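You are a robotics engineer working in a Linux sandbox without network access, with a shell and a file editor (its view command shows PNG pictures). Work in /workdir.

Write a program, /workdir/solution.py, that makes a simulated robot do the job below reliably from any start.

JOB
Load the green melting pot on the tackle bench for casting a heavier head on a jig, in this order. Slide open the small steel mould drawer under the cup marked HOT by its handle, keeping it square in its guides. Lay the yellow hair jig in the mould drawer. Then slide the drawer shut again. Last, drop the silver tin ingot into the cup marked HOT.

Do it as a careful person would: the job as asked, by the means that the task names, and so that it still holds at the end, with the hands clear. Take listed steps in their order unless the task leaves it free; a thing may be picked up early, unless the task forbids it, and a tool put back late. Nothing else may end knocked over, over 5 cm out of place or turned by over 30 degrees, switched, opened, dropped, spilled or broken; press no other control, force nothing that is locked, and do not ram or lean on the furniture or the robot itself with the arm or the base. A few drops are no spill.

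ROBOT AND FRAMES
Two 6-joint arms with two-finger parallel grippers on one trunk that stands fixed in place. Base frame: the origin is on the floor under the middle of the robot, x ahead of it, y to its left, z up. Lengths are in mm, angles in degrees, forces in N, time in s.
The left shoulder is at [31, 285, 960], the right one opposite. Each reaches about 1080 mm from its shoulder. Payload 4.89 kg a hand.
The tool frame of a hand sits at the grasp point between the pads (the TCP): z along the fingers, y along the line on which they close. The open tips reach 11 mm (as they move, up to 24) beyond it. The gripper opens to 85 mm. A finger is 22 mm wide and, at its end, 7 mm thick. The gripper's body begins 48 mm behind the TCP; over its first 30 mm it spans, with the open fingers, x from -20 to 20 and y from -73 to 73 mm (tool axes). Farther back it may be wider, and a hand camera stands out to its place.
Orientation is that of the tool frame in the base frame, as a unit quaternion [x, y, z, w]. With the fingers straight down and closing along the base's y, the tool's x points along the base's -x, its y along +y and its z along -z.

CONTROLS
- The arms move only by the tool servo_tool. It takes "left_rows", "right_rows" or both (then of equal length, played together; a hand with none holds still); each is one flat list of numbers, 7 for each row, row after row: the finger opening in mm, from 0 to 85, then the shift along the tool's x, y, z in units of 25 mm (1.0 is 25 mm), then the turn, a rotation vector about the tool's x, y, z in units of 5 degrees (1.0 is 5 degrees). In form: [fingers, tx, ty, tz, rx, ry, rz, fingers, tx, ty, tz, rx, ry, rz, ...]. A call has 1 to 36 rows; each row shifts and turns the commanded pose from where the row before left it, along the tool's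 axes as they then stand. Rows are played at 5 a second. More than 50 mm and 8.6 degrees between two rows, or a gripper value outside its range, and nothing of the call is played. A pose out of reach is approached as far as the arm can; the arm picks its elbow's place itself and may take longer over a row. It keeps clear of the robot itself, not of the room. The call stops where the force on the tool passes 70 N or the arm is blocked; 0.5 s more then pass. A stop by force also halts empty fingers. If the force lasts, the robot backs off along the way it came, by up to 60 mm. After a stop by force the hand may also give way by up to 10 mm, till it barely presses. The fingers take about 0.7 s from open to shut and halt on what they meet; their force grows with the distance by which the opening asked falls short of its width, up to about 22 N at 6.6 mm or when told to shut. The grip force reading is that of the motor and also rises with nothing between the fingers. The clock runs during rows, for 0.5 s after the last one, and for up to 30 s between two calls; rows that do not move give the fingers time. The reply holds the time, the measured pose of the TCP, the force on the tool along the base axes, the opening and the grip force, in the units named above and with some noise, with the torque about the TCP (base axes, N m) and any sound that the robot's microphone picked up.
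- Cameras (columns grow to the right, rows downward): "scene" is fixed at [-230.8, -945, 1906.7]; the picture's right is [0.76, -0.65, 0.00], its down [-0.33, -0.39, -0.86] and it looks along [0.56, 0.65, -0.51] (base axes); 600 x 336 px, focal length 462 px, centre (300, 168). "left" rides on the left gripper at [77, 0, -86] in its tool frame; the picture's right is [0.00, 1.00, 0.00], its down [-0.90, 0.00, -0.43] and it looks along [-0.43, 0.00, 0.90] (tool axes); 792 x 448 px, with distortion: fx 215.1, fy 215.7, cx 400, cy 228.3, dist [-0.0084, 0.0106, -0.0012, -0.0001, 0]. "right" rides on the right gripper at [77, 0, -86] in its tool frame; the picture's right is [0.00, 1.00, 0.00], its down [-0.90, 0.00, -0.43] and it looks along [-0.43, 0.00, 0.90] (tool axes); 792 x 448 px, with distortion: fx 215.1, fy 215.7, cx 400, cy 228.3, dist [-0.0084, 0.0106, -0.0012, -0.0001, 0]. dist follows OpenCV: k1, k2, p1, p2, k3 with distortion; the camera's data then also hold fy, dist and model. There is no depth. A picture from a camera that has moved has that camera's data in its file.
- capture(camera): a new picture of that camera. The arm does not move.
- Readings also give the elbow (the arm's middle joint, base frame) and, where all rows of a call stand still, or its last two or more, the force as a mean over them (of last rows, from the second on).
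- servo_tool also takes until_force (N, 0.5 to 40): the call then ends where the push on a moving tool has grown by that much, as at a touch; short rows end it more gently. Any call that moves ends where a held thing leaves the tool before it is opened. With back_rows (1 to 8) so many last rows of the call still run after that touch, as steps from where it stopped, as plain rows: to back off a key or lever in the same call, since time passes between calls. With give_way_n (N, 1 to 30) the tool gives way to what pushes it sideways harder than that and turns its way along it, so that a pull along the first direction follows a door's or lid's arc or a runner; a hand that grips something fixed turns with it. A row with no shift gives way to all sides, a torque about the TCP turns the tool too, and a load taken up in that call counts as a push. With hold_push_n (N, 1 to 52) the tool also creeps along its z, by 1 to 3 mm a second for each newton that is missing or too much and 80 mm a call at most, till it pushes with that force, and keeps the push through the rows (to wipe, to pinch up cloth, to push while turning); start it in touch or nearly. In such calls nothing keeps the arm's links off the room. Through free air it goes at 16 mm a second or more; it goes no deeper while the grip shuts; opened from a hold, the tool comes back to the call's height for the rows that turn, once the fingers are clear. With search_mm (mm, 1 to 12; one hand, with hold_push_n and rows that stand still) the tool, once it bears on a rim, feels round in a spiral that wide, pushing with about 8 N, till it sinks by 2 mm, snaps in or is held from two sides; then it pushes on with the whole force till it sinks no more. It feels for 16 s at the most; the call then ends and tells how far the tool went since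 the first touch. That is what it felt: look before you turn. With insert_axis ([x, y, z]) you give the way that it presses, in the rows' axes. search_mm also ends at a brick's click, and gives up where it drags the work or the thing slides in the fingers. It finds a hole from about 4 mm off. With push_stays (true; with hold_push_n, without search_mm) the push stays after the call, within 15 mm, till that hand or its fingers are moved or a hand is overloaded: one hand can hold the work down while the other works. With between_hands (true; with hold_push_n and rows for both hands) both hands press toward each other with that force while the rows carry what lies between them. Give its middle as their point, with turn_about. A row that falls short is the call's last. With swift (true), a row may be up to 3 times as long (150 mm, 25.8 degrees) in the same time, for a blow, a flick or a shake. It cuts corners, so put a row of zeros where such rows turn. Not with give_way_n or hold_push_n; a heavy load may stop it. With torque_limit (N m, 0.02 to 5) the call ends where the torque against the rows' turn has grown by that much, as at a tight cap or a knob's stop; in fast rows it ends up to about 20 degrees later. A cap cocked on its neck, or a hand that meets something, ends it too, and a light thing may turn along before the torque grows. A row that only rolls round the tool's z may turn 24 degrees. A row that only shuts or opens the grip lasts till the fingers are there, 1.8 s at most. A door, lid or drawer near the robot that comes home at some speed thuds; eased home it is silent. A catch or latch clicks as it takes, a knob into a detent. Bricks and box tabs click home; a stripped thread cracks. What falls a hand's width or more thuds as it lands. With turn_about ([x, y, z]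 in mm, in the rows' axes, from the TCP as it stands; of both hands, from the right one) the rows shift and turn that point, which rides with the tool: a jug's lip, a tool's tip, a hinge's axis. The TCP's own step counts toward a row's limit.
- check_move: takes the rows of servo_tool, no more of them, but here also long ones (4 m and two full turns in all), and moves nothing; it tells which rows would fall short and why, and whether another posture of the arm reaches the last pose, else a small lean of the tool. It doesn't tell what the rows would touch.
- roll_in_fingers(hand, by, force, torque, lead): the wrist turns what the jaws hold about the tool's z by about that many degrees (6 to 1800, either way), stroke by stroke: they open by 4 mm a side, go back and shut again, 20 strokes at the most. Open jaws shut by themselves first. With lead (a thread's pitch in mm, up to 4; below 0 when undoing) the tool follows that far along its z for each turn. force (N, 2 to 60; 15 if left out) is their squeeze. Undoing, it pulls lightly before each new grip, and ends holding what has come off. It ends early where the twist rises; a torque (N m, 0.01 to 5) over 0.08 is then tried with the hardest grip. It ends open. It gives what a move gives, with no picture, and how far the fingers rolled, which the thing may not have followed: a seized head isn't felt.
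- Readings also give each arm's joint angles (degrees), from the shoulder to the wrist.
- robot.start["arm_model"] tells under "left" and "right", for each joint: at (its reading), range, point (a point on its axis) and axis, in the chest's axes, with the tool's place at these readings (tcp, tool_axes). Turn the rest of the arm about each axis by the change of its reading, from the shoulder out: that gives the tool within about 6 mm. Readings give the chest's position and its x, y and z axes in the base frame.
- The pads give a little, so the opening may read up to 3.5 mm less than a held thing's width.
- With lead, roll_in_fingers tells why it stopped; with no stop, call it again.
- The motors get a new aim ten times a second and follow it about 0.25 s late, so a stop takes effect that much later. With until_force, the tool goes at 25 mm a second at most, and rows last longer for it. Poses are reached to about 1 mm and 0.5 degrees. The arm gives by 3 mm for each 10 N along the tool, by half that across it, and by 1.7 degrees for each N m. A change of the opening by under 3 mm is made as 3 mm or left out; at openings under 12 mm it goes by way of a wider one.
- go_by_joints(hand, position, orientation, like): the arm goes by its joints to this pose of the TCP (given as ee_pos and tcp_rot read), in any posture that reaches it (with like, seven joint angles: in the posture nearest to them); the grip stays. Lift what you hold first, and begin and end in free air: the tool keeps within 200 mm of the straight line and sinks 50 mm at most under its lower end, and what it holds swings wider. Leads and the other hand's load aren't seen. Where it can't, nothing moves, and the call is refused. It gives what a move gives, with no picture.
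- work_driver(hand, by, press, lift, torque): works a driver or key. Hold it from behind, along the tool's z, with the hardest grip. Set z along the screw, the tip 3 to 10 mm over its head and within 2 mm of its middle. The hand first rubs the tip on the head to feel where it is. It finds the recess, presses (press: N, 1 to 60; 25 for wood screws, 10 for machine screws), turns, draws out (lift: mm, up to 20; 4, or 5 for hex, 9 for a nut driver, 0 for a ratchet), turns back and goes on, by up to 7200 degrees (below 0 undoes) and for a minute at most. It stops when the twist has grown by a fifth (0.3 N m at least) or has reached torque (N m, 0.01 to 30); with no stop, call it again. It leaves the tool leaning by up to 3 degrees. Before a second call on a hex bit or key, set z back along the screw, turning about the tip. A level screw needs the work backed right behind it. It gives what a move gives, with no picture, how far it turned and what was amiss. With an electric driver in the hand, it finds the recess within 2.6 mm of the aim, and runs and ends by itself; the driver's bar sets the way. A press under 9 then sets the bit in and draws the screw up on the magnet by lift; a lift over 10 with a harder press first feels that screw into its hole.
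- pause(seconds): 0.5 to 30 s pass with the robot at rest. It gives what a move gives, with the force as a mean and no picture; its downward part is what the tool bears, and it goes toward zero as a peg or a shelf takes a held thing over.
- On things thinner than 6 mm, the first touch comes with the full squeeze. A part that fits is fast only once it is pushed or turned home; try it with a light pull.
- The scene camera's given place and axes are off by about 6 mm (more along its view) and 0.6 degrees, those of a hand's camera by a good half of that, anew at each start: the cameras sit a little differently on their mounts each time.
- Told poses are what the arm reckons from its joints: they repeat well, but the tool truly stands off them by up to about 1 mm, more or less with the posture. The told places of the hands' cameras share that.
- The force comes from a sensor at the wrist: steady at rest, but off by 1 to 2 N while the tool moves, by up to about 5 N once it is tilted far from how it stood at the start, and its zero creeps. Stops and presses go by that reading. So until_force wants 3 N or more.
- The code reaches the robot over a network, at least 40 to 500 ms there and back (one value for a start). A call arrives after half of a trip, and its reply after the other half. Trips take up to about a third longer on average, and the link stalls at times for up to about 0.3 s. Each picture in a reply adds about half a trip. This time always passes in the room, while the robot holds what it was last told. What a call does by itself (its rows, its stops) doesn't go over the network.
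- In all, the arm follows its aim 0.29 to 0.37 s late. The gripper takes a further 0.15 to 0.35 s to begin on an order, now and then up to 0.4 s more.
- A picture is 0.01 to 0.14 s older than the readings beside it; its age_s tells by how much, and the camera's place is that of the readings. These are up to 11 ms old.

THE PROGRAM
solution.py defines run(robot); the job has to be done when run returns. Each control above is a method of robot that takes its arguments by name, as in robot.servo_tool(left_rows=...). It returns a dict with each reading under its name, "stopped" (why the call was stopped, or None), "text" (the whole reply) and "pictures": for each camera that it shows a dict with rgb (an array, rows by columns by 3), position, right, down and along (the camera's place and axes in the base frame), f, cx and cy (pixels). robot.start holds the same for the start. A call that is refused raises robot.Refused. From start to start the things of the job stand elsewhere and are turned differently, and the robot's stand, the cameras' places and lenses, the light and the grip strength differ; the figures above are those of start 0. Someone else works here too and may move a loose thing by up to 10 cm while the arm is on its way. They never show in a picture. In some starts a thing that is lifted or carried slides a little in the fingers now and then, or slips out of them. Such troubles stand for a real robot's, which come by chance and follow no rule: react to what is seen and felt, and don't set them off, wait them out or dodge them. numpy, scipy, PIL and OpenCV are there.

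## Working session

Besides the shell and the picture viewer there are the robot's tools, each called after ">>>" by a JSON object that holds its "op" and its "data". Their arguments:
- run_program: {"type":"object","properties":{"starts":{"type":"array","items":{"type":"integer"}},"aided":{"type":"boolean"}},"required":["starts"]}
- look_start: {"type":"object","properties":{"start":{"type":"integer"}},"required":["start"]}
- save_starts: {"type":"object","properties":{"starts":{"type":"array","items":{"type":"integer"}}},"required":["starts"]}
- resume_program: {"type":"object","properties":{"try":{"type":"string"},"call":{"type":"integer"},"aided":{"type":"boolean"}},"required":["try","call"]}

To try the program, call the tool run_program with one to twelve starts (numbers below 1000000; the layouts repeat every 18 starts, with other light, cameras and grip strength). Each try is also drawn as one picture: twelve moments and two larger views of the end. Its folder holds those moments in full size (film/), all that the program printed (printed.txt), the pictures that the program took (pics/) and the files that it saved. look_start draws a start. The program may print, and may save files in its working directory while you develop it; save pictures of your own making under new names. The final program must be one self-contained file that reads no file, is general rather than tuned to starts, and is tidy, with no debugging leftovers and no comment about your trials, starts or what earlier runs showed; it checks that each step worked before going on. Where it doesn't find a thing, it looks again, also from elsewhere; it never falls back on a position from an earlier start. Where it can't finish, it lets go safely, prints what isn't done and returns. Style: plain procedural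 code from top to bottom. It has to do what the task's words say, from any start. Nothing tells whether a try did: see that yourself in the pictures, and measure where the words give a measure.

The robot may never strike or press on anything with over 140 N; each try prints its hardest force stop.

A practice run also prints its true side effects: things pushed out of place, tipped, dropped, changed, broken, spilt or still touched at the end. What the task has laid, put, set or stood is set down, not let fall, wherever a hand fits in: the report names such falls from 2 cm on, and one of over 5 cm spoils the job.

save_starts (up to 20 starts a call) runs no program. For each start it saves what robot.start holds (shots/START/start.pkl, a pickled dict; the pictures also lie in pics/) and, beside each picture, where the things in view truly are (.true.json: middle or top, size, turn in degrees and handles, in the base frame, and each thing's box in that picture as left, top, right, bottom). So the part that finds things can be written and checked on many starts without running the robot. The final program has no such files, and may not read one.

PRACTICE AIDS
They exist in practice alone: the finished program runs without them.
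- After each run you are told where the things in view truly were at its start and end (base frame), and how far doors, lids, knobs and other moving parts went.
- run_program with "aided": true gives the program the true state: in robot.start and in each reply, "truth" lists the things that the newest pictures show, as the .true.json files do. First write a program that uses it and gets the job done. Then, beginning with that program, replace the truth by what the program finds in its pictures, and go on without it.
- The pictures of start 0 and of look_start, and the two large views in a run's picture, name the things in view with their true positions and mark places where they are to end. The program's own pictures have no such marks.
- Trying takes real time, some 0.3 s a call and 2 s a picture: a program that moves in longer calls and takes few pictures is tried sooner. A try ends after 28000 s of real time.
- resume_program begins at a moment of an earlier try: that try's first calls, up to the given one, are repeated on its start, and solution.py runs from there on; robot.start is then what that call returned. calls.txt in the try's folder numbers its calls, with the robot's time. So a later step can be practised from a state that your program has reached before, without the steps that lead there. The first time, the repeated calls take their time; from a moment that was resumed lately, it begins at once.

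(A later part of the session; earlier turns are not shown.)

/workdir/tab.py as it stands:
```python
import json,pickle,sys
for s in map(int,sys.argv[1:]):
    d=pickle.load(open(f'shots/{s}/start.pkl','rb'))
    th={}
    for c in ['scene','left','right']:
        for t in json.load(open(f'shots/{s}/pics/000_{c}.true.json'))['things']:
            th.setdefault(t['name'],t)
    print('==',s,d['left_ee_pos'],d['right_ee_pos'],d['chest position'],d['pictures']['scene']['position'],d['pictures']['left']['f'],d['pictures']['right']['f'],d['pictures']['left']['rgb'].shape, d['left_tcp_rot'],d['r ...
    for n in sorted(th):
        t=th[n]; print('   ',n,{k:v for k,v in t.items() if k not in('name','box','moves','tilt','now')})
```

View /workdir/pics/m_scene_0.png

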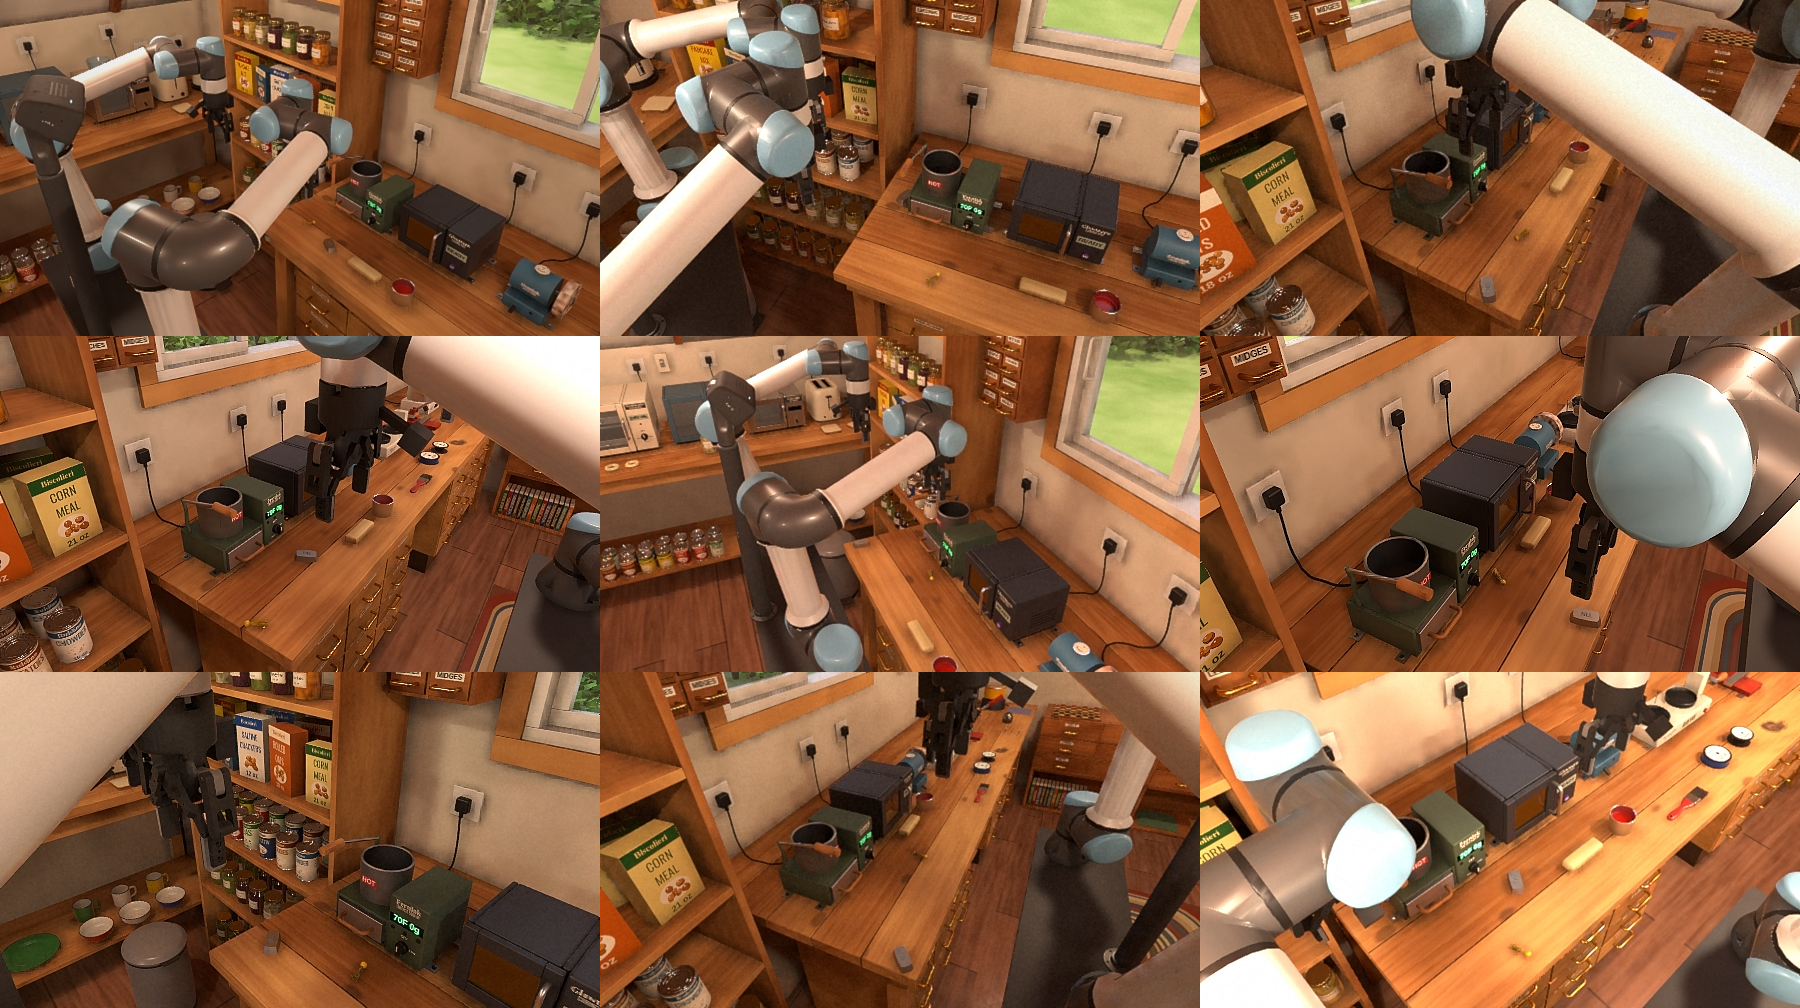

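View /workdir/pics/m_scene_9.png

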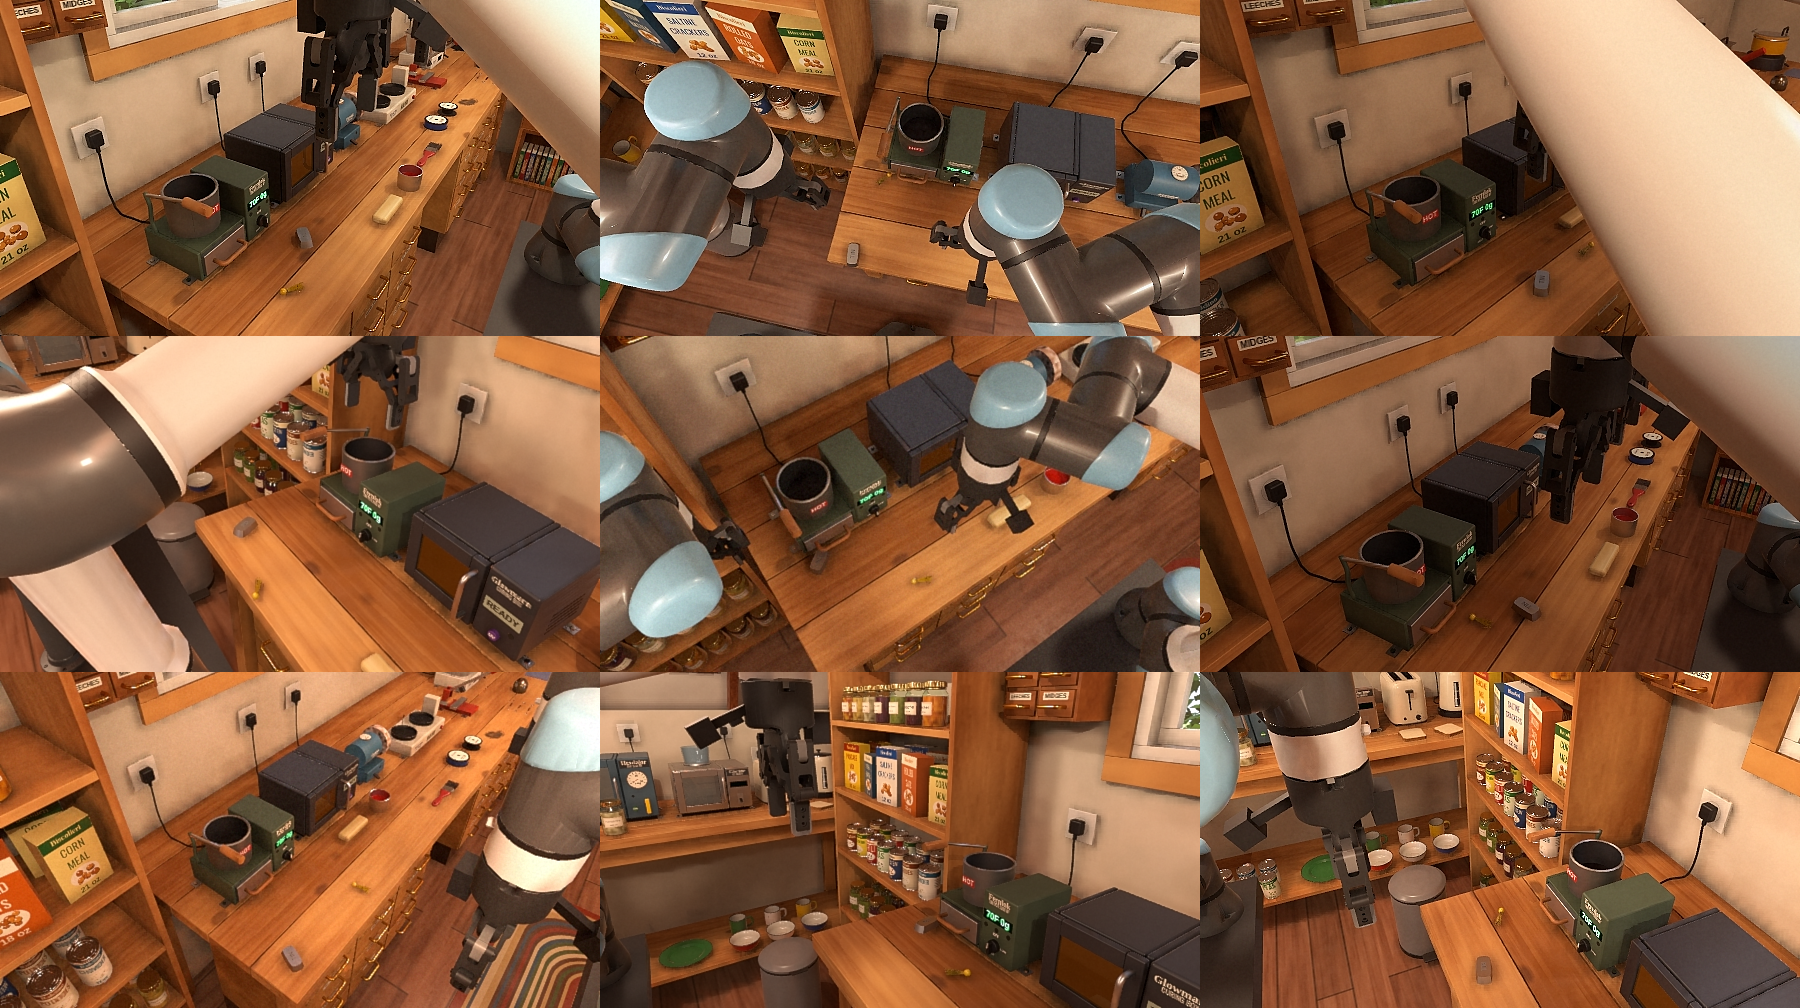

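View /workdir/pics/m_right_0.png

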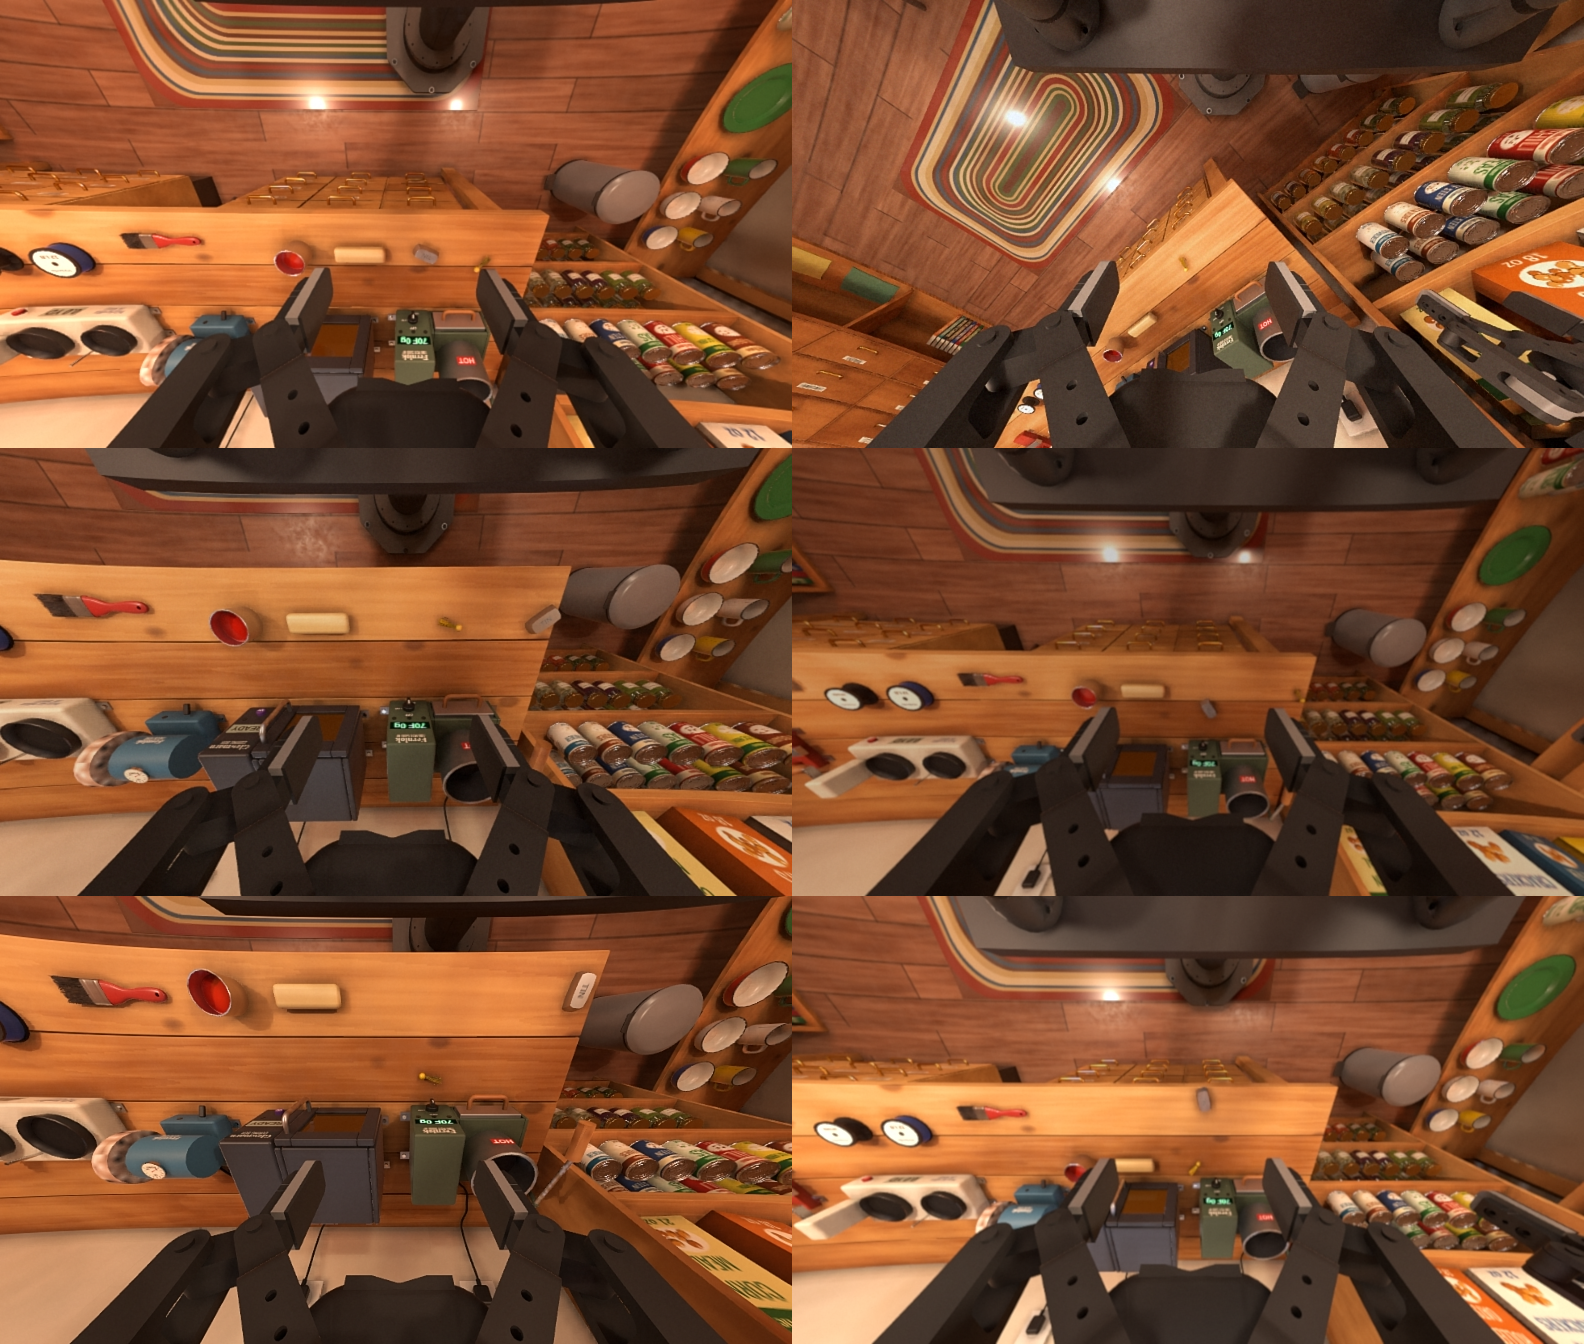

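>>> {"op": "save_starts", "data": {"starts": [18,19,20,21,22,23,24,25,26,27,28,29,30,31,32,33,34,35]}}

```text
shots/18: start.pkl, pics/000_scene.true.json, pics/000_right.true.json, pics/000_left.true.json
shots/19: start.pkl, pics/000_scene.true.json, pics/000_right.true.json, pics/000_left.true.json
shots/20: start.pkl, pics/000_scene.true.json, pics/000_right.true.json, pics/000_left.true.json
shots/21: start.pkl, pics/000_scene.true.json, pics/000_right.true.json, pics/000_left.true.json
shots/22: start.pkl, pics/000_scene.true.json, pics/000_right.true.json, pics/000_left.true.json
shots/23: start.pkl, pics/000_scene.true.json, pics/000_right.true.json, pics/000_left.true.json
shots/24: start.pkl, pics/000_scene.true.json, pics/000_right.true.json, pics/000_left.true.json
shots/25: start.pkl, pics/000_scene.true.json, pics/000_right.true.json, pics/000_left.true.json
shots/26: start.pkl, pics/000_scene.true.json, pics/000_right.true.json, pics/000_left.true.json
shots/27: start.pkl, pics/000_scene.true.json, pics/000_right.true.json, pics/000_left.true.json
shots/28: start.pkl, pics/000_scene.true.json, pics/000_right.true.json, pics/000_left.true.json
shots/29: start.pkl, pics/000_scene.true.json, pics/000_right.true.json, pics/000_left.true.json
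shots/30: start.pkl, pics/000_scene.true.json, pics/000_right.true.json, pics/000_left.true.json
shots/31: start.pkl, pics/000_scene.true.json, pics/000_right.true.json, pics/000_left.true.json
shots/32: start.pkl, pics/000_scene.true.json, pics/000_right.true.json, pics/000_left.true.json
shots/33: start.pkl, pics/000_scene.true.json, pics/000_right.true.json, pics/000_left.true.json
shots/34: start.pkl, pics/000_scene.true.json, pics/000_right.true.json, pics/000_left.true.json
shots/35: start.pkl, pics/000_scene.true.json, pics/000_right.true.json, pics/000_left.true.json
```

>>> {"op": "look_start", "data": {"start": 1}}

```text
time_s: 0.0
left_ee_pos: [449.9, 149.0, 1216.3]
left_tcp_rot: [0.001, 1.0, 0.0, 0.0]
left_contact_force: [0.0, 0.0, 0.0]
left_wrist_torque: [0.0, 0.0, 0.0]
left_finger_gap: 85.2
left_gripper_force: 0.1
left_joint angles: [18.4, -4.0, 0.0, 83.0, 79.1, 90.0, 18.3]
left_elbow: [30.1, 422.9, 1384.0]
right_ee_pos: [355.9, -154.5, 1302.5]
right_tcp_rot: [0.0, 1.0, 0.0, 0.0]
right_contact_force: [0.0, 0.0, 0.0]
right_wrist_torque: [0.0, 0.0, 0.0]
right_finger_gap: 85.2
right_gripper_force: 0.1
right_joint angles: [22.2, -10.9, 0.0, 75.6, 64.7, 90.0, 22.2]
right_elbow: [-17.1, -444.0, 1376.9]
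chest position: [0.1, -0.1, 960.0]
chest axes: [[1.0, 0.0, 0.0], [0.0, 1.0, 0.0], [0.0, 0.0, 1.0]]
pictures: runs/003_start1/pics/000_scene.png, runs/003_start1/pics/000_right.png, runs/003_start1/pics/000_left.png
```

>>> {"op": "look_start", "data": {"start": 16}}

```text
time_s: 0.0
left_ee_pos: [478.3, 291.8, 1237.6]
left_tcp_rot: [0.0, 1.0, 0.0, 0.0]
left_contact_force: [0.0, 0.0, 0.0]
left_wrist_torque: [0.0, 0.0, 0.0]
left_finger_gap: 85.2
left_gripper_force: 0.0
left_joint angles: [-0.8, -8.5, 0.0, 83.8, 75.3, 90.0, -0.8]
left_elbow: [-3.0, 411.9, 1380.0]
right_ee_pos: [374.5, -101.6, 1237.4]
right_tcp_rot: [0.0, 1.0, 0.0, 0.0]
right_contact_force: [0.0, 0.0, 0.0]
right_wrist_torque: [0.0, 0.0, 0.0]
right_finger_gap: 85.2
right_gripper_force: 0.0
right_joint angles: [27.9, -7.1, 0.0, 82.7, 75.6, 90.0, 27.9]
right_elbow: [10.0, -437.9, 1382.0]
chest position: [-0.0, -0.0, 960.1]
chest axes: [[1.0, 0.0, 0.0], [0.0, 1.0, 0.0], [0.0, 0.0, 1.0]]
pictures: runs/004_start16/pics/000_scene.png, runs/004_start16/pics/000_right.png, runs/004_start16/pics/000_left.png
```

```bash
cd /workdir; python3 tab.py $(seq 18 35) | grep -E "==|jig|ingot|slide \{" | cut -c1-170
python3 - <<'E'
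from PIL import Image
import pickle
def g(s,c): return Image.fromarray(pickle.load(open(f'/workdir/shots/{s}/start.pkl','rb'))['pictures'][c]['rgb'])
M=Image.new('RGB',(1600,1400))
M.paste(g(1,'left').crop((250,200,550,420)).resize((800,587),Image.LANCZOS),(0,0))
M.paste(g(16,'scene').crop((280,130,520,320)).resize((800,633),Image.LANCZOS),(800,0))
M.paste(g(5,'scene').crop((120,150,330,330)).resize((800,686),Image.LANCZOS),(0,680))
M.paste(g(6,'scene').crop((290,130,500,310)).resize((800,686),Image.LANCZOS),(800,680))
M.save('/workdir/pics/z1.png')
E
```

```text
== 18 [422.4, 215.3, 1281.2] [422.4, -216.0, 1265.9] [0.0, 0.0, 960.0] [  72.7  825.  1680.3] 215.1 215.1 (448, 792, 3) [0.001, 1.0, 0.001, -0.001] [0.0, 1.0, 0.0, 0.001]
    hair jig {'centre': [677.0, 49.0, 867.0], 'size': [52.0, 18.0, 14.0], 'yaw': -35.0, 'foot_top_z': [860.0, 874.0]}
    sinker mould slide {'centre': [873.0, 0.0, 886.0], 'handles': [[804.0, 0.0, 896.0]], 'axis': [-1.0, 0.0, 0.0], 'shut_open': [0.0, 109.0]}
    tin ingot {'centre': [648.0, -92.0, 868.0], 'size': [64.0, 34.0, 16.0], 'yaw': -115.0, 'foot_top_z': [860.0, 876.0]}
== 19 [358.3, 147.5, 1277.6] [366.8, -124.6, 1250.8] [0.2, 0.2, 960.1] [ 287.8 -910.2 1790.5] 215.1 215.1 (448, 792, 3) [0.001, 1.0, -0.001, 0.0] [0.0, 1.0, 0.0, -0.001]
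    hair jig {'centre': [646.0, -175.0, 867.0], 'size': [52.0, 18.0, 14.0], 'yaw': 22.0, 'foot_top_z': [860.0, 874.0]}
    sinker mould slide {'centre': [758.0, 51.0, 886.0], 'handles': [[710.0, 3.0, 896.0]], 'axis': [-0.71, -0.71, 0.0], 'shut_open': [0.0, 109.0]}
    tin ingot {'centre': [698.0, 138.0, 868.0], 'size': [64.0, 34.0, 16.0], 'yaw': -156.0, 'foot_top_z': [860.0, 876.0]}
== 20 [445.2, 340.4, 1249.5] [382.4, -64.6, 1215.9] [0.0, -0.1, 959.8] [ 169.1  127.2 1884.1] 215.1 215.1 (448, 792, 3) [0.002, 1.0, 0.001, -0.002] [-0.001, 1.0, -0.001, 
    hair jig {'centre': [402.0, 64.0, 867.0], 'size': [52.0, 18.0, 14.0], 'yaw': 72.0, 'foot_top_z': [860.0, 874.0]}
    sinker mould slide {'centre': [623.0, 100.0, 886.0], 'handles': [[554.0, 100.0, 896.0]], 'axis': [-1.0, 0.0, 0.0], 'shut_open': [0.0, 109.0]}
    tin ingot {'centre': [396.0, 250.0, 868.0], 'size': [64.0, 34.0, 16.0], 'yaw': 130.0, 'foot_top_z': [860.0, 876.0]}
== 21 [486.7, 278.0, 1245.4] [435.5, -188.6, 1255.0] [-0.1, 0.1, 959.9] [ 229.   837.2 1848.1] 215.1 215.1 (448, 792, 3) [0.0, 1.0, 0.0, 0.0] [0.0, 1.0, 0.0, 0.002]
    hair jig {'centre': [615.0, 206.0, 867.0], 'size': [52.0, 18.0, 14.0], 'yaw': 39.0, 'foot_top_z': [860.0, 874.0]}
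    sinker mould slide {'centre': [823.0, 50.0, 886.0], 'handles': [[754.0, 50.0, 896.0]], 'axis': [-1.0, 0.0, 0.0], 'shut_open': [0.0, 109.0]}
    tin ingot {'centre': [661.0, -53.0, 868.0], 'size': [64.0, 34.0, 16.0], 'yaw': -149.0, 'foot_top_z': [860.0, 876.0]}
== 22 [362.2, 139.2, 1291.9] [445.5, -161.8, 1242.3] [0.1, -0.0, 959.9] [ -42.1 -880.7 1658.3] 215.1 215.1 (448, 792, 3) [-0.001, 1.0, 0.0, 0.0] [0.0, 1.0, 0.001, 0.0]
    hair jig {'centre': [473.0, -122.0, 867.0], 'size': [52.0, 18.0, 14.0], 'yaw': -104.0, 'foot_top_z': [860.0, 874.0]}
    sinker mould slide {'centre': [573.0, 0.0, 886.0], 'handles': [[504.0, 0.0, 896.0]], 'axis': [-1.0, 0.0, 0.0], 'shut_open': [0.0, 109.0]}
    tin ingot {'centre': [311.0, 143.0, 868.0], 'size': [64.0, 34.0, 16.0], 'yaw': -7.0, 'foot_top_z': [860.0, 876.0]}
== 23 [361.2, 141.8, 1265.8] [442.6, -169.7, 1250.5] [0.1, -0.1, 959.8] [-153.4  754.9 1483.8] 215.1 215.1 (448, 792, 3) [-0.001, 1.0, 0.0, 0.0] [-0.001, 1.0, 0.0, 0.0]
    hair jig {'centre': [693.0, -82.0, 867.0], 'size': [52.0, 18.0, 14.0], 'yaw': 146.0, 'foot_top_z': [860.0, 874.0]}
    sinker mould slide {'centre': [773.0, 100.0, 886.0], 'handles': [[704.0, 100.0, 896.0]], 'axis': [-1.0, 0.0, 0.0], 'shut_open': [0.0, 109.0]}
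    tin ingot {'centre': [482.0, -60.0, 868.0], 'size': [64.0, 34.0, 16.0], 'yaw': 12.0, 'foot_top_z': [860.0, 876.0]}
== 24 [354.9, 156.5, 1329.4] [415.0, -228.0, 1289.6] [-0.1, 0.1, 960.0] [ 205.9  538.5 1561.3] 215.1 215.1 (448, 792, 3) [0.0, 1.0, 0.0, 0.0] [-0.001, 1.0, 0.0, 0.001]
    hair jig {'centre': [691.0, -132.0, 867.0], 'size': [52.0, 18.0, 14.0], 'yaw': 15.0, 'foot_top_z': [860.0, 874.0]}
    sinker mould slide {'centre': [823.0, -50.0, 886.0], 'handles': [[754.0, -50.0, 896.0]], 'axis': [-1.0, 0.0, 0.0], 'shut_open': [0.0, 109.0]}
    tin ingot {'centre': [615.0, 53.0, 868.0], 'size': [64.0, 34.0, 16.0], 'yaw': -138.0, 'foot_top_z': [860.0, 876.0]}
== 25 [325.8, 211.0, 1318.8] [382.9, -62.8, 1242.1] [0.1, 0.1, 960.1] [   4.1  655.8 1292.9] 215.1 215.1 (448, 792, 3) [0.0, 1.0, 0.0, 0.0] [0.0, 1.0, 0.0, 0.0]
    hair jig {'centre': [497.0, -121.0, 867.0], 'size': [52.0, 18.0, 14.0], 'yaw': 177.0, 'foot_top_z': [860.0, 874.0]}
    sinker mould slide {'centre': [673.0, 100.0, 886.0], 'handles': [[604.0, 100.0, 896.0]], 'axis': [-1.0, 0.0, 0.0], 'shut_open': [0.0, 109.0]}
    tin ingot {'centre': [396.0, 247.0, 868.0], 'size': [64.0, 34.0, 16.0], 'yaw': 135.0, 'foot_top_z': [860.0, 876.0]}
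== 26 [355.9, 154.6, 1315.2] [374.0, -104.2, 1271.6] [0.0, 0.1, 959.8] [  26.2  872.6 1796.1] 215.1 215.1 (448, 792, 3) [0.001, 1.0, 0.0, 0.001] [0.0, 1.0, 0.0, 0.0]
    hair jig {'centre': [410.0, 33.0, 867.0], 'size': [52.0, 18.0, 14.0], 'yaw': -160.0, 'foot_top_z': [860.0, 874.0]}
    sinker mould slide {'centre': [673.0, 100.0, 886.0], 'handles': [[604.0, 100.0, 896.0]], 'axis': [-1.0, 0.0, 0.0], 'shut_open': [0.0, 109.0]}
    tin ingot {'centre': [546.0, -81.0, 868.0], 'size': [64.0, 34.0, 16.0], 'yaw': -30.0, 'foot_top_z': [860.0, 876.0]}
== 27 [410.8, 237.3, 1277.9] [362.1, -138.7, 1317.3] [0.1, 0.2, 959.9] [  78.7 -495.4 1496.8] 215.1 215.1 (448, 792, 3) [0.0, 1.0, 0.0, -0.001] [0.001, 1.0, 0.002, 0.0]
    hair jig {'centre': [513.0, 47.0, 867.0], 'size': [52.0, 18.0, 14.0], 'yaw': 56.0, 'foot_top_z': [860.0, 874.0]}
    sinker mould slide {'centre': [723.0, 50.0, 886.0], 'handles': [[654.0, 50.0, 896.0]], 'axis': [-1.0, 0.0, 0.0], 'shut_open': [0.0, 109.0]}
    tin ingot {'centre': [581.0, -105.0, 868.0], 'size': [64.0, 34.0, 16.0], 'yaw': 136.0, 'foot_top_z': [860.0, 876.0]}
== 28 [387.9, 273.3, 1298.3] [385.7, -43.4, 1270.0] [0.0, 0.1, 960.1] [ 129.2  653.1 1527.5] 215.1 215.1 (448, 792, 3) [0.0, 1.0, 0.0, 0.0] [0.0, 1.0, 0.0, 0.0]
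    hair jig {'centre': [606.0, 180.0, 867.0], 'size': [52.0, 18.0, 14.0], 'yaw': -38.0, 'foot_top_z': [860.0, 874.0]}
    sinker mould slide {'centre': [673.0, 100.0, 886.0], 'handles': [[604.0, 100.0, 896.0]], 'axis': [-1.0, 0.0, 0.0], 'shut_open': [0.0, 109.0]}
    tin ingot {'centre': [378.0, 213.0, 868.0], 'size': [64.0, 34.0, 16.0], 'yaw': 8.0, 'foot_top_z': [860.0, 876.0]}
== 29 [424.5, 211.1, 1271.1] [457.4, -124.2, 1215.9] [-0.1, -0.0, 960.0] [ 287.   117.9 1875.9] 215.1 215.1 (448, 792, 3) [0.0, 1.0, 0.0, 0.0] [-0.001, 1.0, 0.0, 0.0]
    hair jig {'centre': [503.0, -170.0, 867.0], 'size': [52.0, 18.0, 14.0], 'yaw': -86.0, 'foot_top_z': [860.0, 874.0]}
    sinker mould slide {'centre': [723.0, 100.0, 886.0], 'handles': [[654.0, 100.0, 896.0]], 'axis': [-1.0, 0.0, 0.0], 'shut_open': [0.0, 109.0]}
    tin ingot {'centre': [504.0, -17.0, 868.0], 'size': [64.0, 34.0, 16.0], 'yaw': -54.0, 'foot_top_z': [860.0, 876.0]}
== 30 [370.8, 114.1, 1277.0] [339.9, -187.0, 1343.2] [-0.1, -0.0, 960.1] [-112.2  388.8 1679.8] 215.1 215.1 (448, 792, 3) [-0.001, 1.0, 0.0, 0.001] [0.0, 1.0, 0.0, 0.0]
    hair jig {'centre': [270.0, -105.0, 867.0], 'size': [52.0, 18.0, 14.0], 'yaw': -125.0, 'foot_top_z': [860.0, 874.0]}
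    sinker mould slide {'centre': [573.0, 0.0, 886.0], 'handles': [[504.0, 0.0, 896.0]], 'axis': [-1.0, 0.0, 0.0], 'shut_open': [0.0, 109.0]}
    tin ingot {'centre': [338.0, 84.0, 868.0], 'size': [64.0, 34.0, 16.0], 'yaw': -156.0, 'foot_top_z': [860.0, 876.0]}
== 31 [477.2, 293.6, 1248.9] [456.6, -129.9, 1216.3] [0.1, 0.1, 960.0] [ -66.8  888.9 1770.4] 215.1 215.1 (448, 792, 3) [0.0, 1.0, 0.0, 0.0] [-0.001, 1.0, 0.0, 0.001]
    hair jig {'centre': [423.0, -19.0, 867.0], 'size': [52.0, 18.0, 14.0], 'yaw': 65.0, 'foot_top_z': [860.0, 874.0]}
    sinker mould slide {'centre': [673.0, 100.0, 886.0], 'handles': [[604.0, 100.0, 896.0]], 'axis': [-1.0, 0.0, 0.0], 'shut_open': [0.0, 109.0]}
    tin ingot {'centre': [599.0, 153.0, 868.0], 'size': [64.0, 34.0, 16.0], 'yaw': 127.0, 'foot_top_z': [860.0, 876.0]}
== 32 [404.0, 248.4, 1278.8] [459.2, -120.0, 1216.7] [0.0, -0.2, 959.9] [-127.4 -840.3 1319.4] 215.1 215.1 (448, 792, 3) [0.0, 1.0, 0.0, 0.0] [-0.001, 1.0, 0.0, 0.001]
    hair jig {'centre': [559.0, 47.0, 867.0], 'size': [52.0, 18.0, 14.0], 'yaw': 2.0, 'foot_top_z': [860.0, 874.0]}
    sinker mould slide {'centre': [673.0, 100.0, 886.0], 'handles': [[604.0, 100.0, 896.0]], 'axis': [-1.0, 0.0, 0.0], 'shut_open': [0.0, 109.0]}
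    tin ingot {'centre': [493.0, -30.0, 868.0], 'size': [64.0, 34.0, 16.0], 'yaw': -13.0, 'foot_top_z': [860.0, 876.0]}
== 33 [392.4, 266.3, 1290.5] [441.9, -170.6, 1216.4] [-0.1, 0.2, 960.1] [ 446.3  579.7 1753.8] 215.1 215.1 (448, 792, 3) [0.0, 1.0, 0.0, 0.0] [-0.001, 1.0, 0.001, 0.001]
    hair jig {'centre': [716.0, -73.0, 867.0], 'size': [52.0, 18.0, 14.0], 'yaw': 12.0, 'foot_top_z': [860.0, 874.0]}
    sinker mould slide {'centre': [973.0, 100.0, 886.0], 'handles': [[904.0, 100.0, 896.0]], 'axis': [-1.0, 0.0, 0.0], 'shut_open': [0.0, 109.0]}
    tin ingot {'centre': [724.0, 204.0, 868.0], 'size': [64.0, 34.0, 16.0], 'yaw': -22.0, 'foot_top_z': [860.0, 876.0]}
== 34 [357.4, 151.4, 1323.8] [430.6, -199.4, 1244.9] [0.1, -0.1, 959.9] [ 233.4  470.7 1649.7] 215.1 215.1 (448, 792, 3) [0.0, 1.0, 0.0, 0.0] [0.0, 1.0, 0.0, 0.0]
    hair jig {'centre': [692.0, -63.0, 867.0], 'size': [52.0, 18.0, 14.0], 'yaw': -36.0, 'foot_top_z': [860.0, 874.0]}
    sinker mould slide {'centre': [823.0, 50.0, 886.0], 'handles': [[754.0, 50.0, 896.0]], 'axis': [-1.0, 0.0, 0.0], 'shut_open': [0.0, 109.0]}
    tin ingot {'centre': [745.0, 116.0, 868.0], 'size': [64.0, 34.0, 16.0], 'yaw': -168.0, 'foot_top_z': [860.0, 876.0]}
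== 35 [353.8, 159.8, 1289.8] [355.5, -155.2, 1324.4] [0.0, 0.0, 959.9] [ 399.6 -577.6 1667.5] 215.1 215.1 (448, 792, 3) [0.0, 1.0, 0.0, 0.0] [0.0, 1.0, 0.001, 0.0]
    hair jig {'centre': [710.0, 62.0, 867.0], 'size': [52.0, 18.0, 14.0], 'yaw': 56.0, 'foot_top_z': [860.0, 874.0]}
    sinker mould slide {'centre': [873.0, 0.0, 886.0], 'handles': [[804.0, 0.0, 896.0]], 'axis': [-1.0, 0.0, 0.0], 'shut_open': [0.0, 109.0]}
    tin ingot {'centre': [620.0, -67.0, 868.0], 'size': [64.0, 34.0, 16.0], 'yaw': 70.0, 'foot_top_z': [860.0, 876.0]}
```

View /workdir/pics/z1.png

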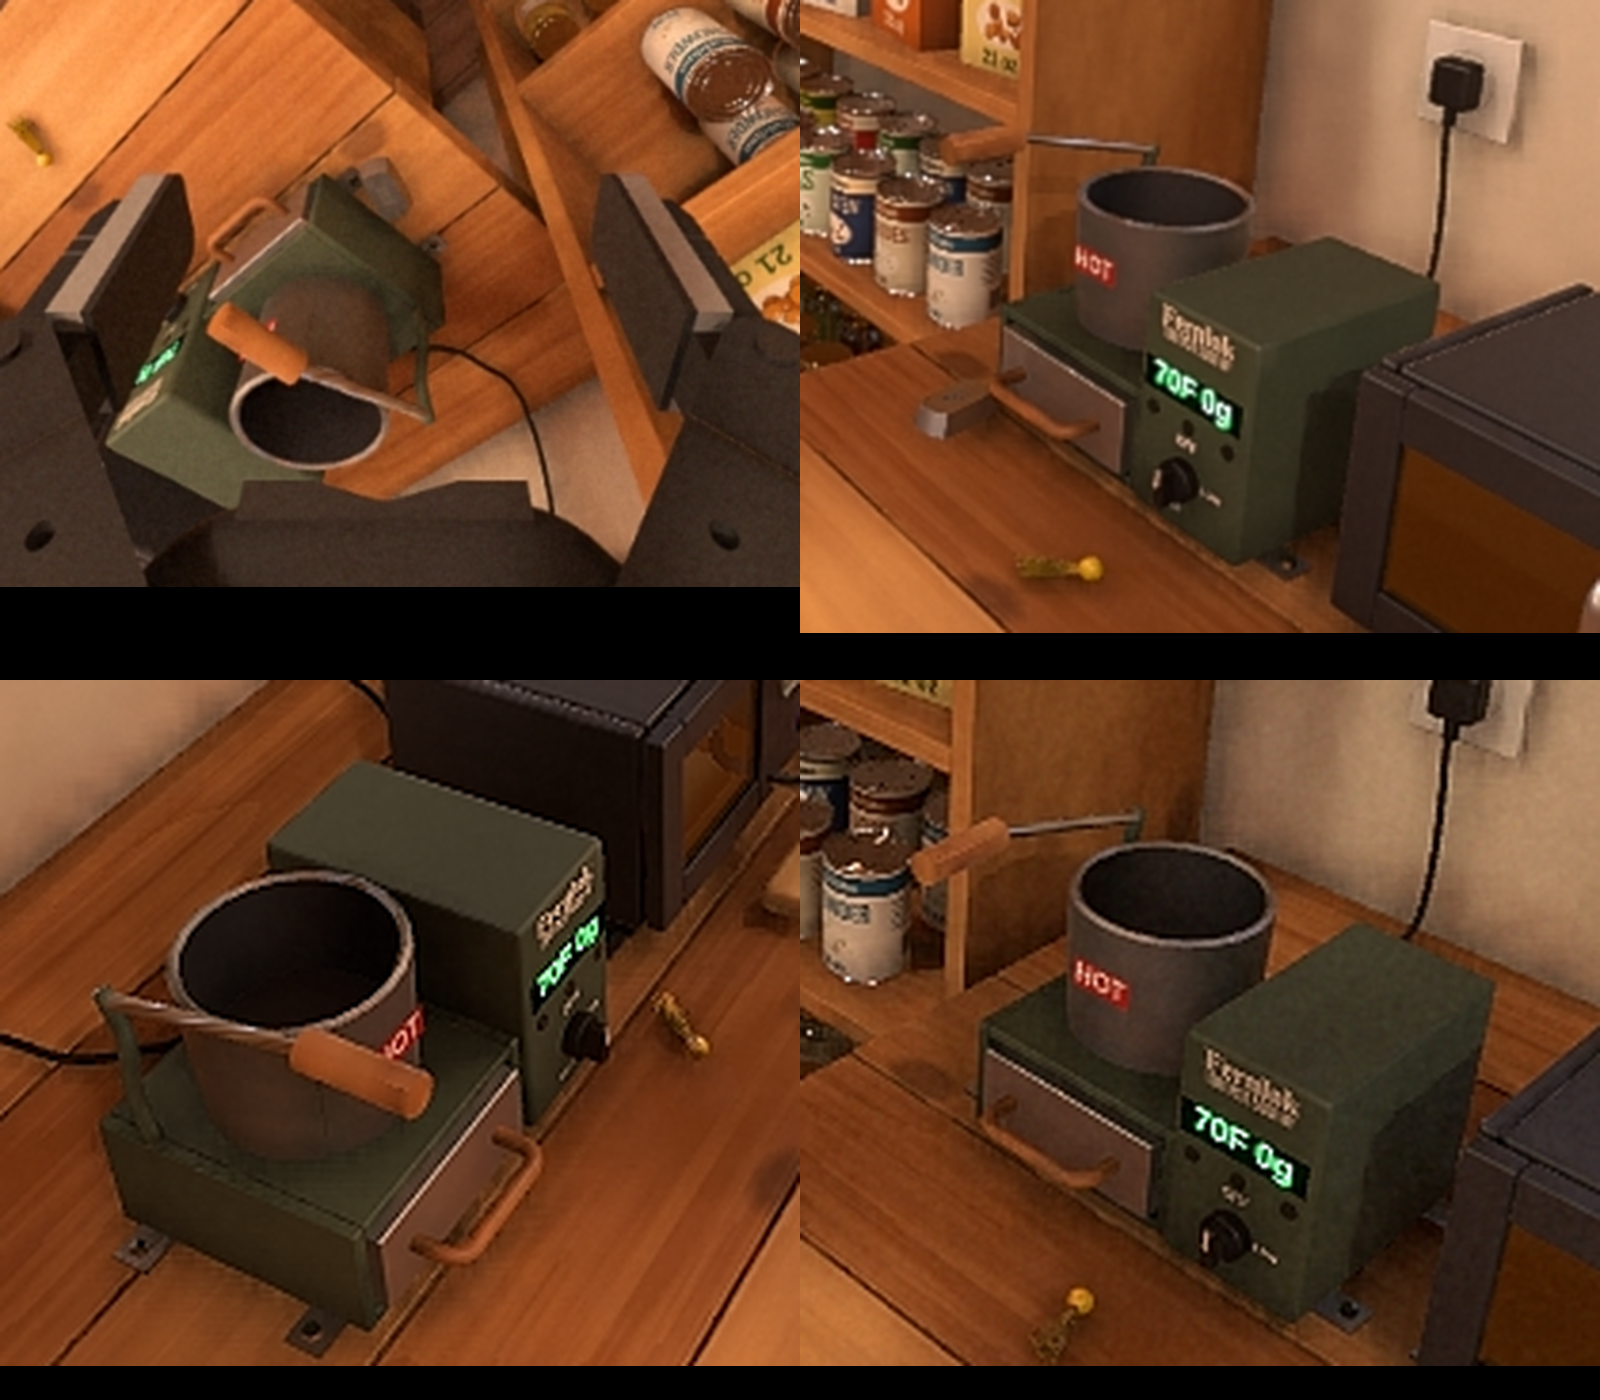

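View /workdir/runs/003_start1/pics/000_left.png

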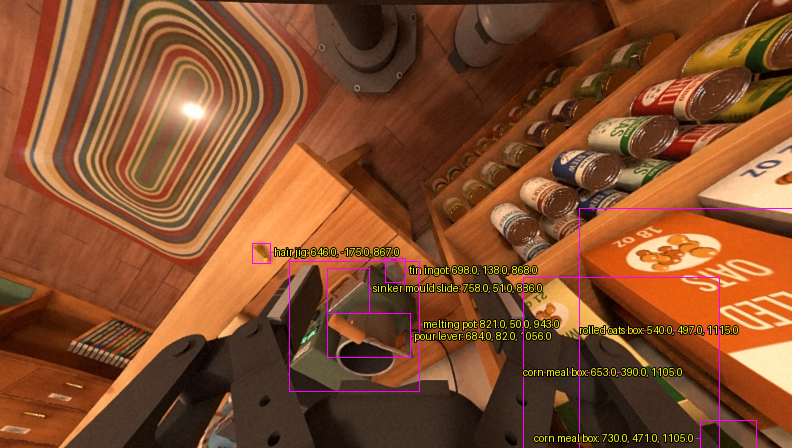

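```bash
cd /workdir; python3 - <<'E'
import pickle,numpy as np
for s in range(0,36,3):
    d=pickle.load(open(f'shots/{s}/start.pkl','rb'))
    from scipy.spatial.transform import Rotation as Ro
    for c in ['left','right']:
        p=d['pictures'][c]; R=Ro.from_quat(d[c+'_tcp_rot']).as_matrix()
        print(s,c,p['f'],p['fy'],p['cx'],p['cy'],p['dist'],np.round(R.T@(p['position']-d[c+'_ee_pos']),1),np.round(R.T@p['along'],3),np.round(R.T@p['right'],3))
    print('  scene',d['pictures']['scene']['f'],d['pictures']['scene']['rgb'].shape,d['pictures']['scene'].get('dist'))
E
mkdir -p dev; cat > dev/lib0.py <<'E'
import numpy as np, pickle, time
from scipy.spatial.transform import Rotation as Ro

def pose_of(r, hand):
    T = np.eye(4)
    T[:3, :3] = Ro.from_quat(r[hand + "_tcp_rot"]).as_matrix()
    T[:3, 3] = r[hand + "_ee_pos"]
    return T

def rot(axis, deg):
    return Ro.from_euler(axis, deg, degrees=True).as_matrix()

DOWN = np.diag([-1.0, 1.0, -1.0])

def mk(p, R):
    T = np.eye(4); T[:3, :3] = R; T[:3, 3] = p
    return T

def rows_to(T0, T1, gap, mm=40, deg=7.5):
    d = T1[:3, 3] - T0[:3, 3]
    rv = Ro.from_matrix(T0[:3, :3].T @ T1[:3, :3]).as_rotvec()
    n = max(1, int(np.ceil(max(np.linalg.norm(d) / mm, np.degrees(np.linalg.norm(rv)) / deg))))
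    rows = []
    for i in range(n):
        R = T0[:3, :3] @ Ro.from_rotvec(rv * i / n).as_matrix()
        rows.append([gap, *(R.T @ d / n / 25), *(np.degrees(rv) / n / 5)])
    return rows

S = {}
def go(robot, hand, T, gap, mm=40, deg=7.5, **kw):
    rows = rows_to(pose_of(S["r"], hand), T, gap, mm, deg)
    for k in range(0, len(rows), 36):
        t = time.time()
        r = robot.servo_tool(**{hand + "_rows": [float(x) for row in rows[k:k + 36] for x in row]}, **kw)
        S["r"] = r
    Tm = pose_of(r, hand)
    print("go", hand, np.round(T[:3, 3], 1), "err", np.round(Tm[:3, 3] - T[:3, 3], 1), round(np.degrees(Ro.from_matrix(Tm[:3, :3].T @ T[:3, :3]).magnitude()), 2), "stop", r["stopped"], "t", r["time_s"], "pics", list(r.get("pictures", {})), "F", r[hand + "_contact_force"], "gap", r[hand + "_finger_gap"], "q", r[hand + "_joint angles"])
    return r

def truth(r):
    return {t["name"]: t for t in r.get("truth", [])}
E
cat dev/lib0.py > solution.py; cat >> solution.py <<'E'

def run(robot):
    S["r"] = robot.start
    th = truth(robot.start)
    print(th.keys())
    H = np.array(th["sinker mould slide"]["handles"][0]); 
    out = []
    def snap(hand):
        r = robot.capture(camera=hand)
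        out.append({k: v for k, v in r.items()})
        return r
    go(robot, "left", mk([330, 420, 1300], DOWN), 85)
    views = [((-150, 0, 1120), 0, -20, 0), ((-150, 0, 1020), 0, -40, 0), ((-130, -60, 960), 0, -55, 0), ((-140, 90, 1000), -35, -40, 0),
             ((-60, 130, 1130), -70, -25, 0), ((60, 0, 1150), 0, 0, 0), ((130, -20, 1120), 0, 0, 0), ((40, -60, 1150), 0, 0, 90), ((-100, -160, 1050), 45, -35, 0)]
    for p, yaw, tilt, spin in views:
        r = go(robot, "right", mk([H[0] + p[0], H[1] + p[1], p[2]], rot("z", yaw) @ rot("y", tilt) @ rot("z", spin) @ DOWN), 85)
        r = snap("right")
    print(r["text"])
    snap("scene"); snap("left")
    pickle.dump(out, open("ex1.pkl", "wb"))
E
```

```text
0 left 215.1 215.7 400.0 228.3 [-0.0084  0.0106 -0.0012 -0.0001  0.    ] [ 76.9  -0.5 -86.6] [-0.432 -0.     0.902] [0.001 1.    0.001]
0 right 215.1 215.7 400.0 228.3 [-0.0084  0.0106 -0.0012 -0.0001  0.    ] [ 76.9   0.6 -86.2] [-0.431 -0.001  0.902] [0.    1.    0.001]
  scene 461.6 (336, 600, 3) None
3 left 215.1 215.7 400.0 228.3 [-0.0084  0.0106 -0.0012 -0.0001  0.    ] [ 76.5   0.  -86.3] [-0.43  -0.     0.903] [-0.001  1.    -0.   ]
3 right 215.1 215.7 400.0 228.3 [-0.0084  0.0106 -0.0012 -0.0001  0.    ] [ 77.2  -0.4 -85.9] [-0.429  0.     0.903] [-0.  1. -0.]
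  scene 383.3 (336, 600, 3) None
6 left 215.1 215.7 400.0 228.3 [-0.0084  0.0106 -0.0012 -0.0001  0.    ] [ 77.1   0.6 -86.4] [-0.431 -0.002  0.902] [-0.002  1.     0.001]
6 right 215.1 215.7 400.0 228.3 [-0.0084  0.0106 -0.0012 -0.0001  0.    ] [ 76.4  -0.2 -86.2] [-0.429 -0.002  0.903] [-0.001  1.     0.002]
  scene 435.1 (336, 600, 3) None
9 left 215.1 215.7 400.0 228.3 [-0.0084  0.0106 -0.0012 -0.0001  0.    ] [ 77.1  -0.7 -86.4] [-0.43   0.001  0.903] [ 0.  1. -0.]
9 right 215.1 215.7 400.0 228.3 [-0.0084  0.0106 -0.0012 -0.0001  0.    ] [ 76.4   0.8 -86.3] [-0.428 -0.     0.904] [-0.  1.  0.]
  scene 439.8 (336, 600, 3) None
12 left 215.1 215.7 400.0 228.3 [-0.0084  0.0106 -0.0012 -0.0001  0.    ] [ 77.8   0.1 -86.5] [-0.432 -0.001  0.902] [-0.001  1.     0.001]
12 right 215.1 215.7 400.0 228.3 [-0.0084  0.0106 -0.0012 -0.0001  0.    ] [ 76.5   0.4 -86.3] [-0.431 -0.002  0.902] [-0.002  1.     0.001]
  scene 461.6 (336, 600, 3) None
15 left 215.1 215.7 400.0 228.3 [-0.0084  0.0106 -0.0012 -0.0001  0.    ] [ 77.3   0.5 -86.6] [-0.43  -0.001  0.903] [-0.001  1.     0.001]
15 right 215.1 215.7 400.0 228.3 [-0.0084  0.0106 -0.0012 -0.0001  0.    ] [ 76.4  -0.3 -86.4] [-0.43  -0.001  0.903] [0.001 1.    0.001]
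  scene 416.5 (336, 600, 3) None
18 left 215.1 215.7 400.0 228.3 [-0.0084  0.0106 -0.0012 -0.0001  0.    ] [ 76.9  -0.8 -86.2] [-0.432  0.001  0.902] [ 0.001  1.    -0.001]
18 right 215.1 215.7 400.0 228.3 [-0.0084  0.0106 -0.0012 -0.0001  0.    ] [ 76.6   0.8 -86.2] [-0.431  0.001  0.902] [ 0.     1.    -0.001]
  scene 461.6 (336, 600, 3) None
21 left 215.1 215.7 400.0 228.3 [-0.0084  0.0106 -0.0012 -0.0001  0.    ] [ 76.4   0.3 -86.8] [-0.43   0.001  0.903] [ 0.     1.    -0.001]
21 right 215.1 215.7 400.0 228.3 [-0.0084  0.0106 -0.0012 -0.0001  0.    ] [ 77.1  -0.6 -86.2] [-0.43   0.001  0.903] [-0.     1.    -0.001]
  scene 461.6 (336, 600, 3) None
24 left 215.1 215.7 400.0 228.3 [-0.0084  0.0106 -0.0012 -0.0001  0.    ] [ 76.2  -0.1 -86.4] [-0.431 -0.     0.902] [0.002 1.    0.001]
24 right 215.1 215.7 400.0 228.3 [-0.0084  0.0106 -0.0012 -0.0001  0.    ] [ 77.5  -0.2 -86.3] [-0.43  -0.001  0.903] [0.001 1.    0.002]
  scene 414.3 (336, 600, 3) None
27 left 215.1 215.7 400.0 228.3 [-0.0084  0.0106 -0.0012 -0.0001  0.    ] [ 77.4  -0.2 -86.1] [-0.43  -0.     0.903] [-0.001  1.     0.   ]
27 right 215.1 215.7 400.0 228.3 [-0.0084  0.0106 -0.0012 -0.0001  0.    ] [ 76.4  -0.2 -86.2] [-0.429  0.     0.903] [0. 1. 0.]
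  scene 403.3 (336, 600, 3) None
30 left 215.1 215.7 400.0 228.3 [-0.0084  0.0106 -0.0012 -0.0001  0.    ] [ 76.9   0.3 -86.5] [-0.431 -0.002  0.902] [-0.001  1.     0.002]
30 right 215.1 215.7 400.0 228.3 [-0.0084  0.0106 -0.0012 -0.0001  0.    ] [ 76.2   0.1 -86.3] [-0.431 -0.002  0.902] [0.    1.    0.002]
  scene 436.4 (336, 600, 3) None
33 left 215.1 215.7 400.0 228.3 [-0.0084  0.0106 -0.0012 -0.0001  0.    ] [ 77.3  -0.4 -86.5] [-0.431  0.     0.902] [0.001 1.    0.   ]
33 right 215.1 215.7 400.0 228.3 [-0.0084  0.0106 -0.0012 -0.0001  0.    ] [ 76.5   0.7 -86.2] [-0.43  -0.001  0.903] [-0.001  1.     0.001]
  scene 433.5 (336, 600, 3) None
```

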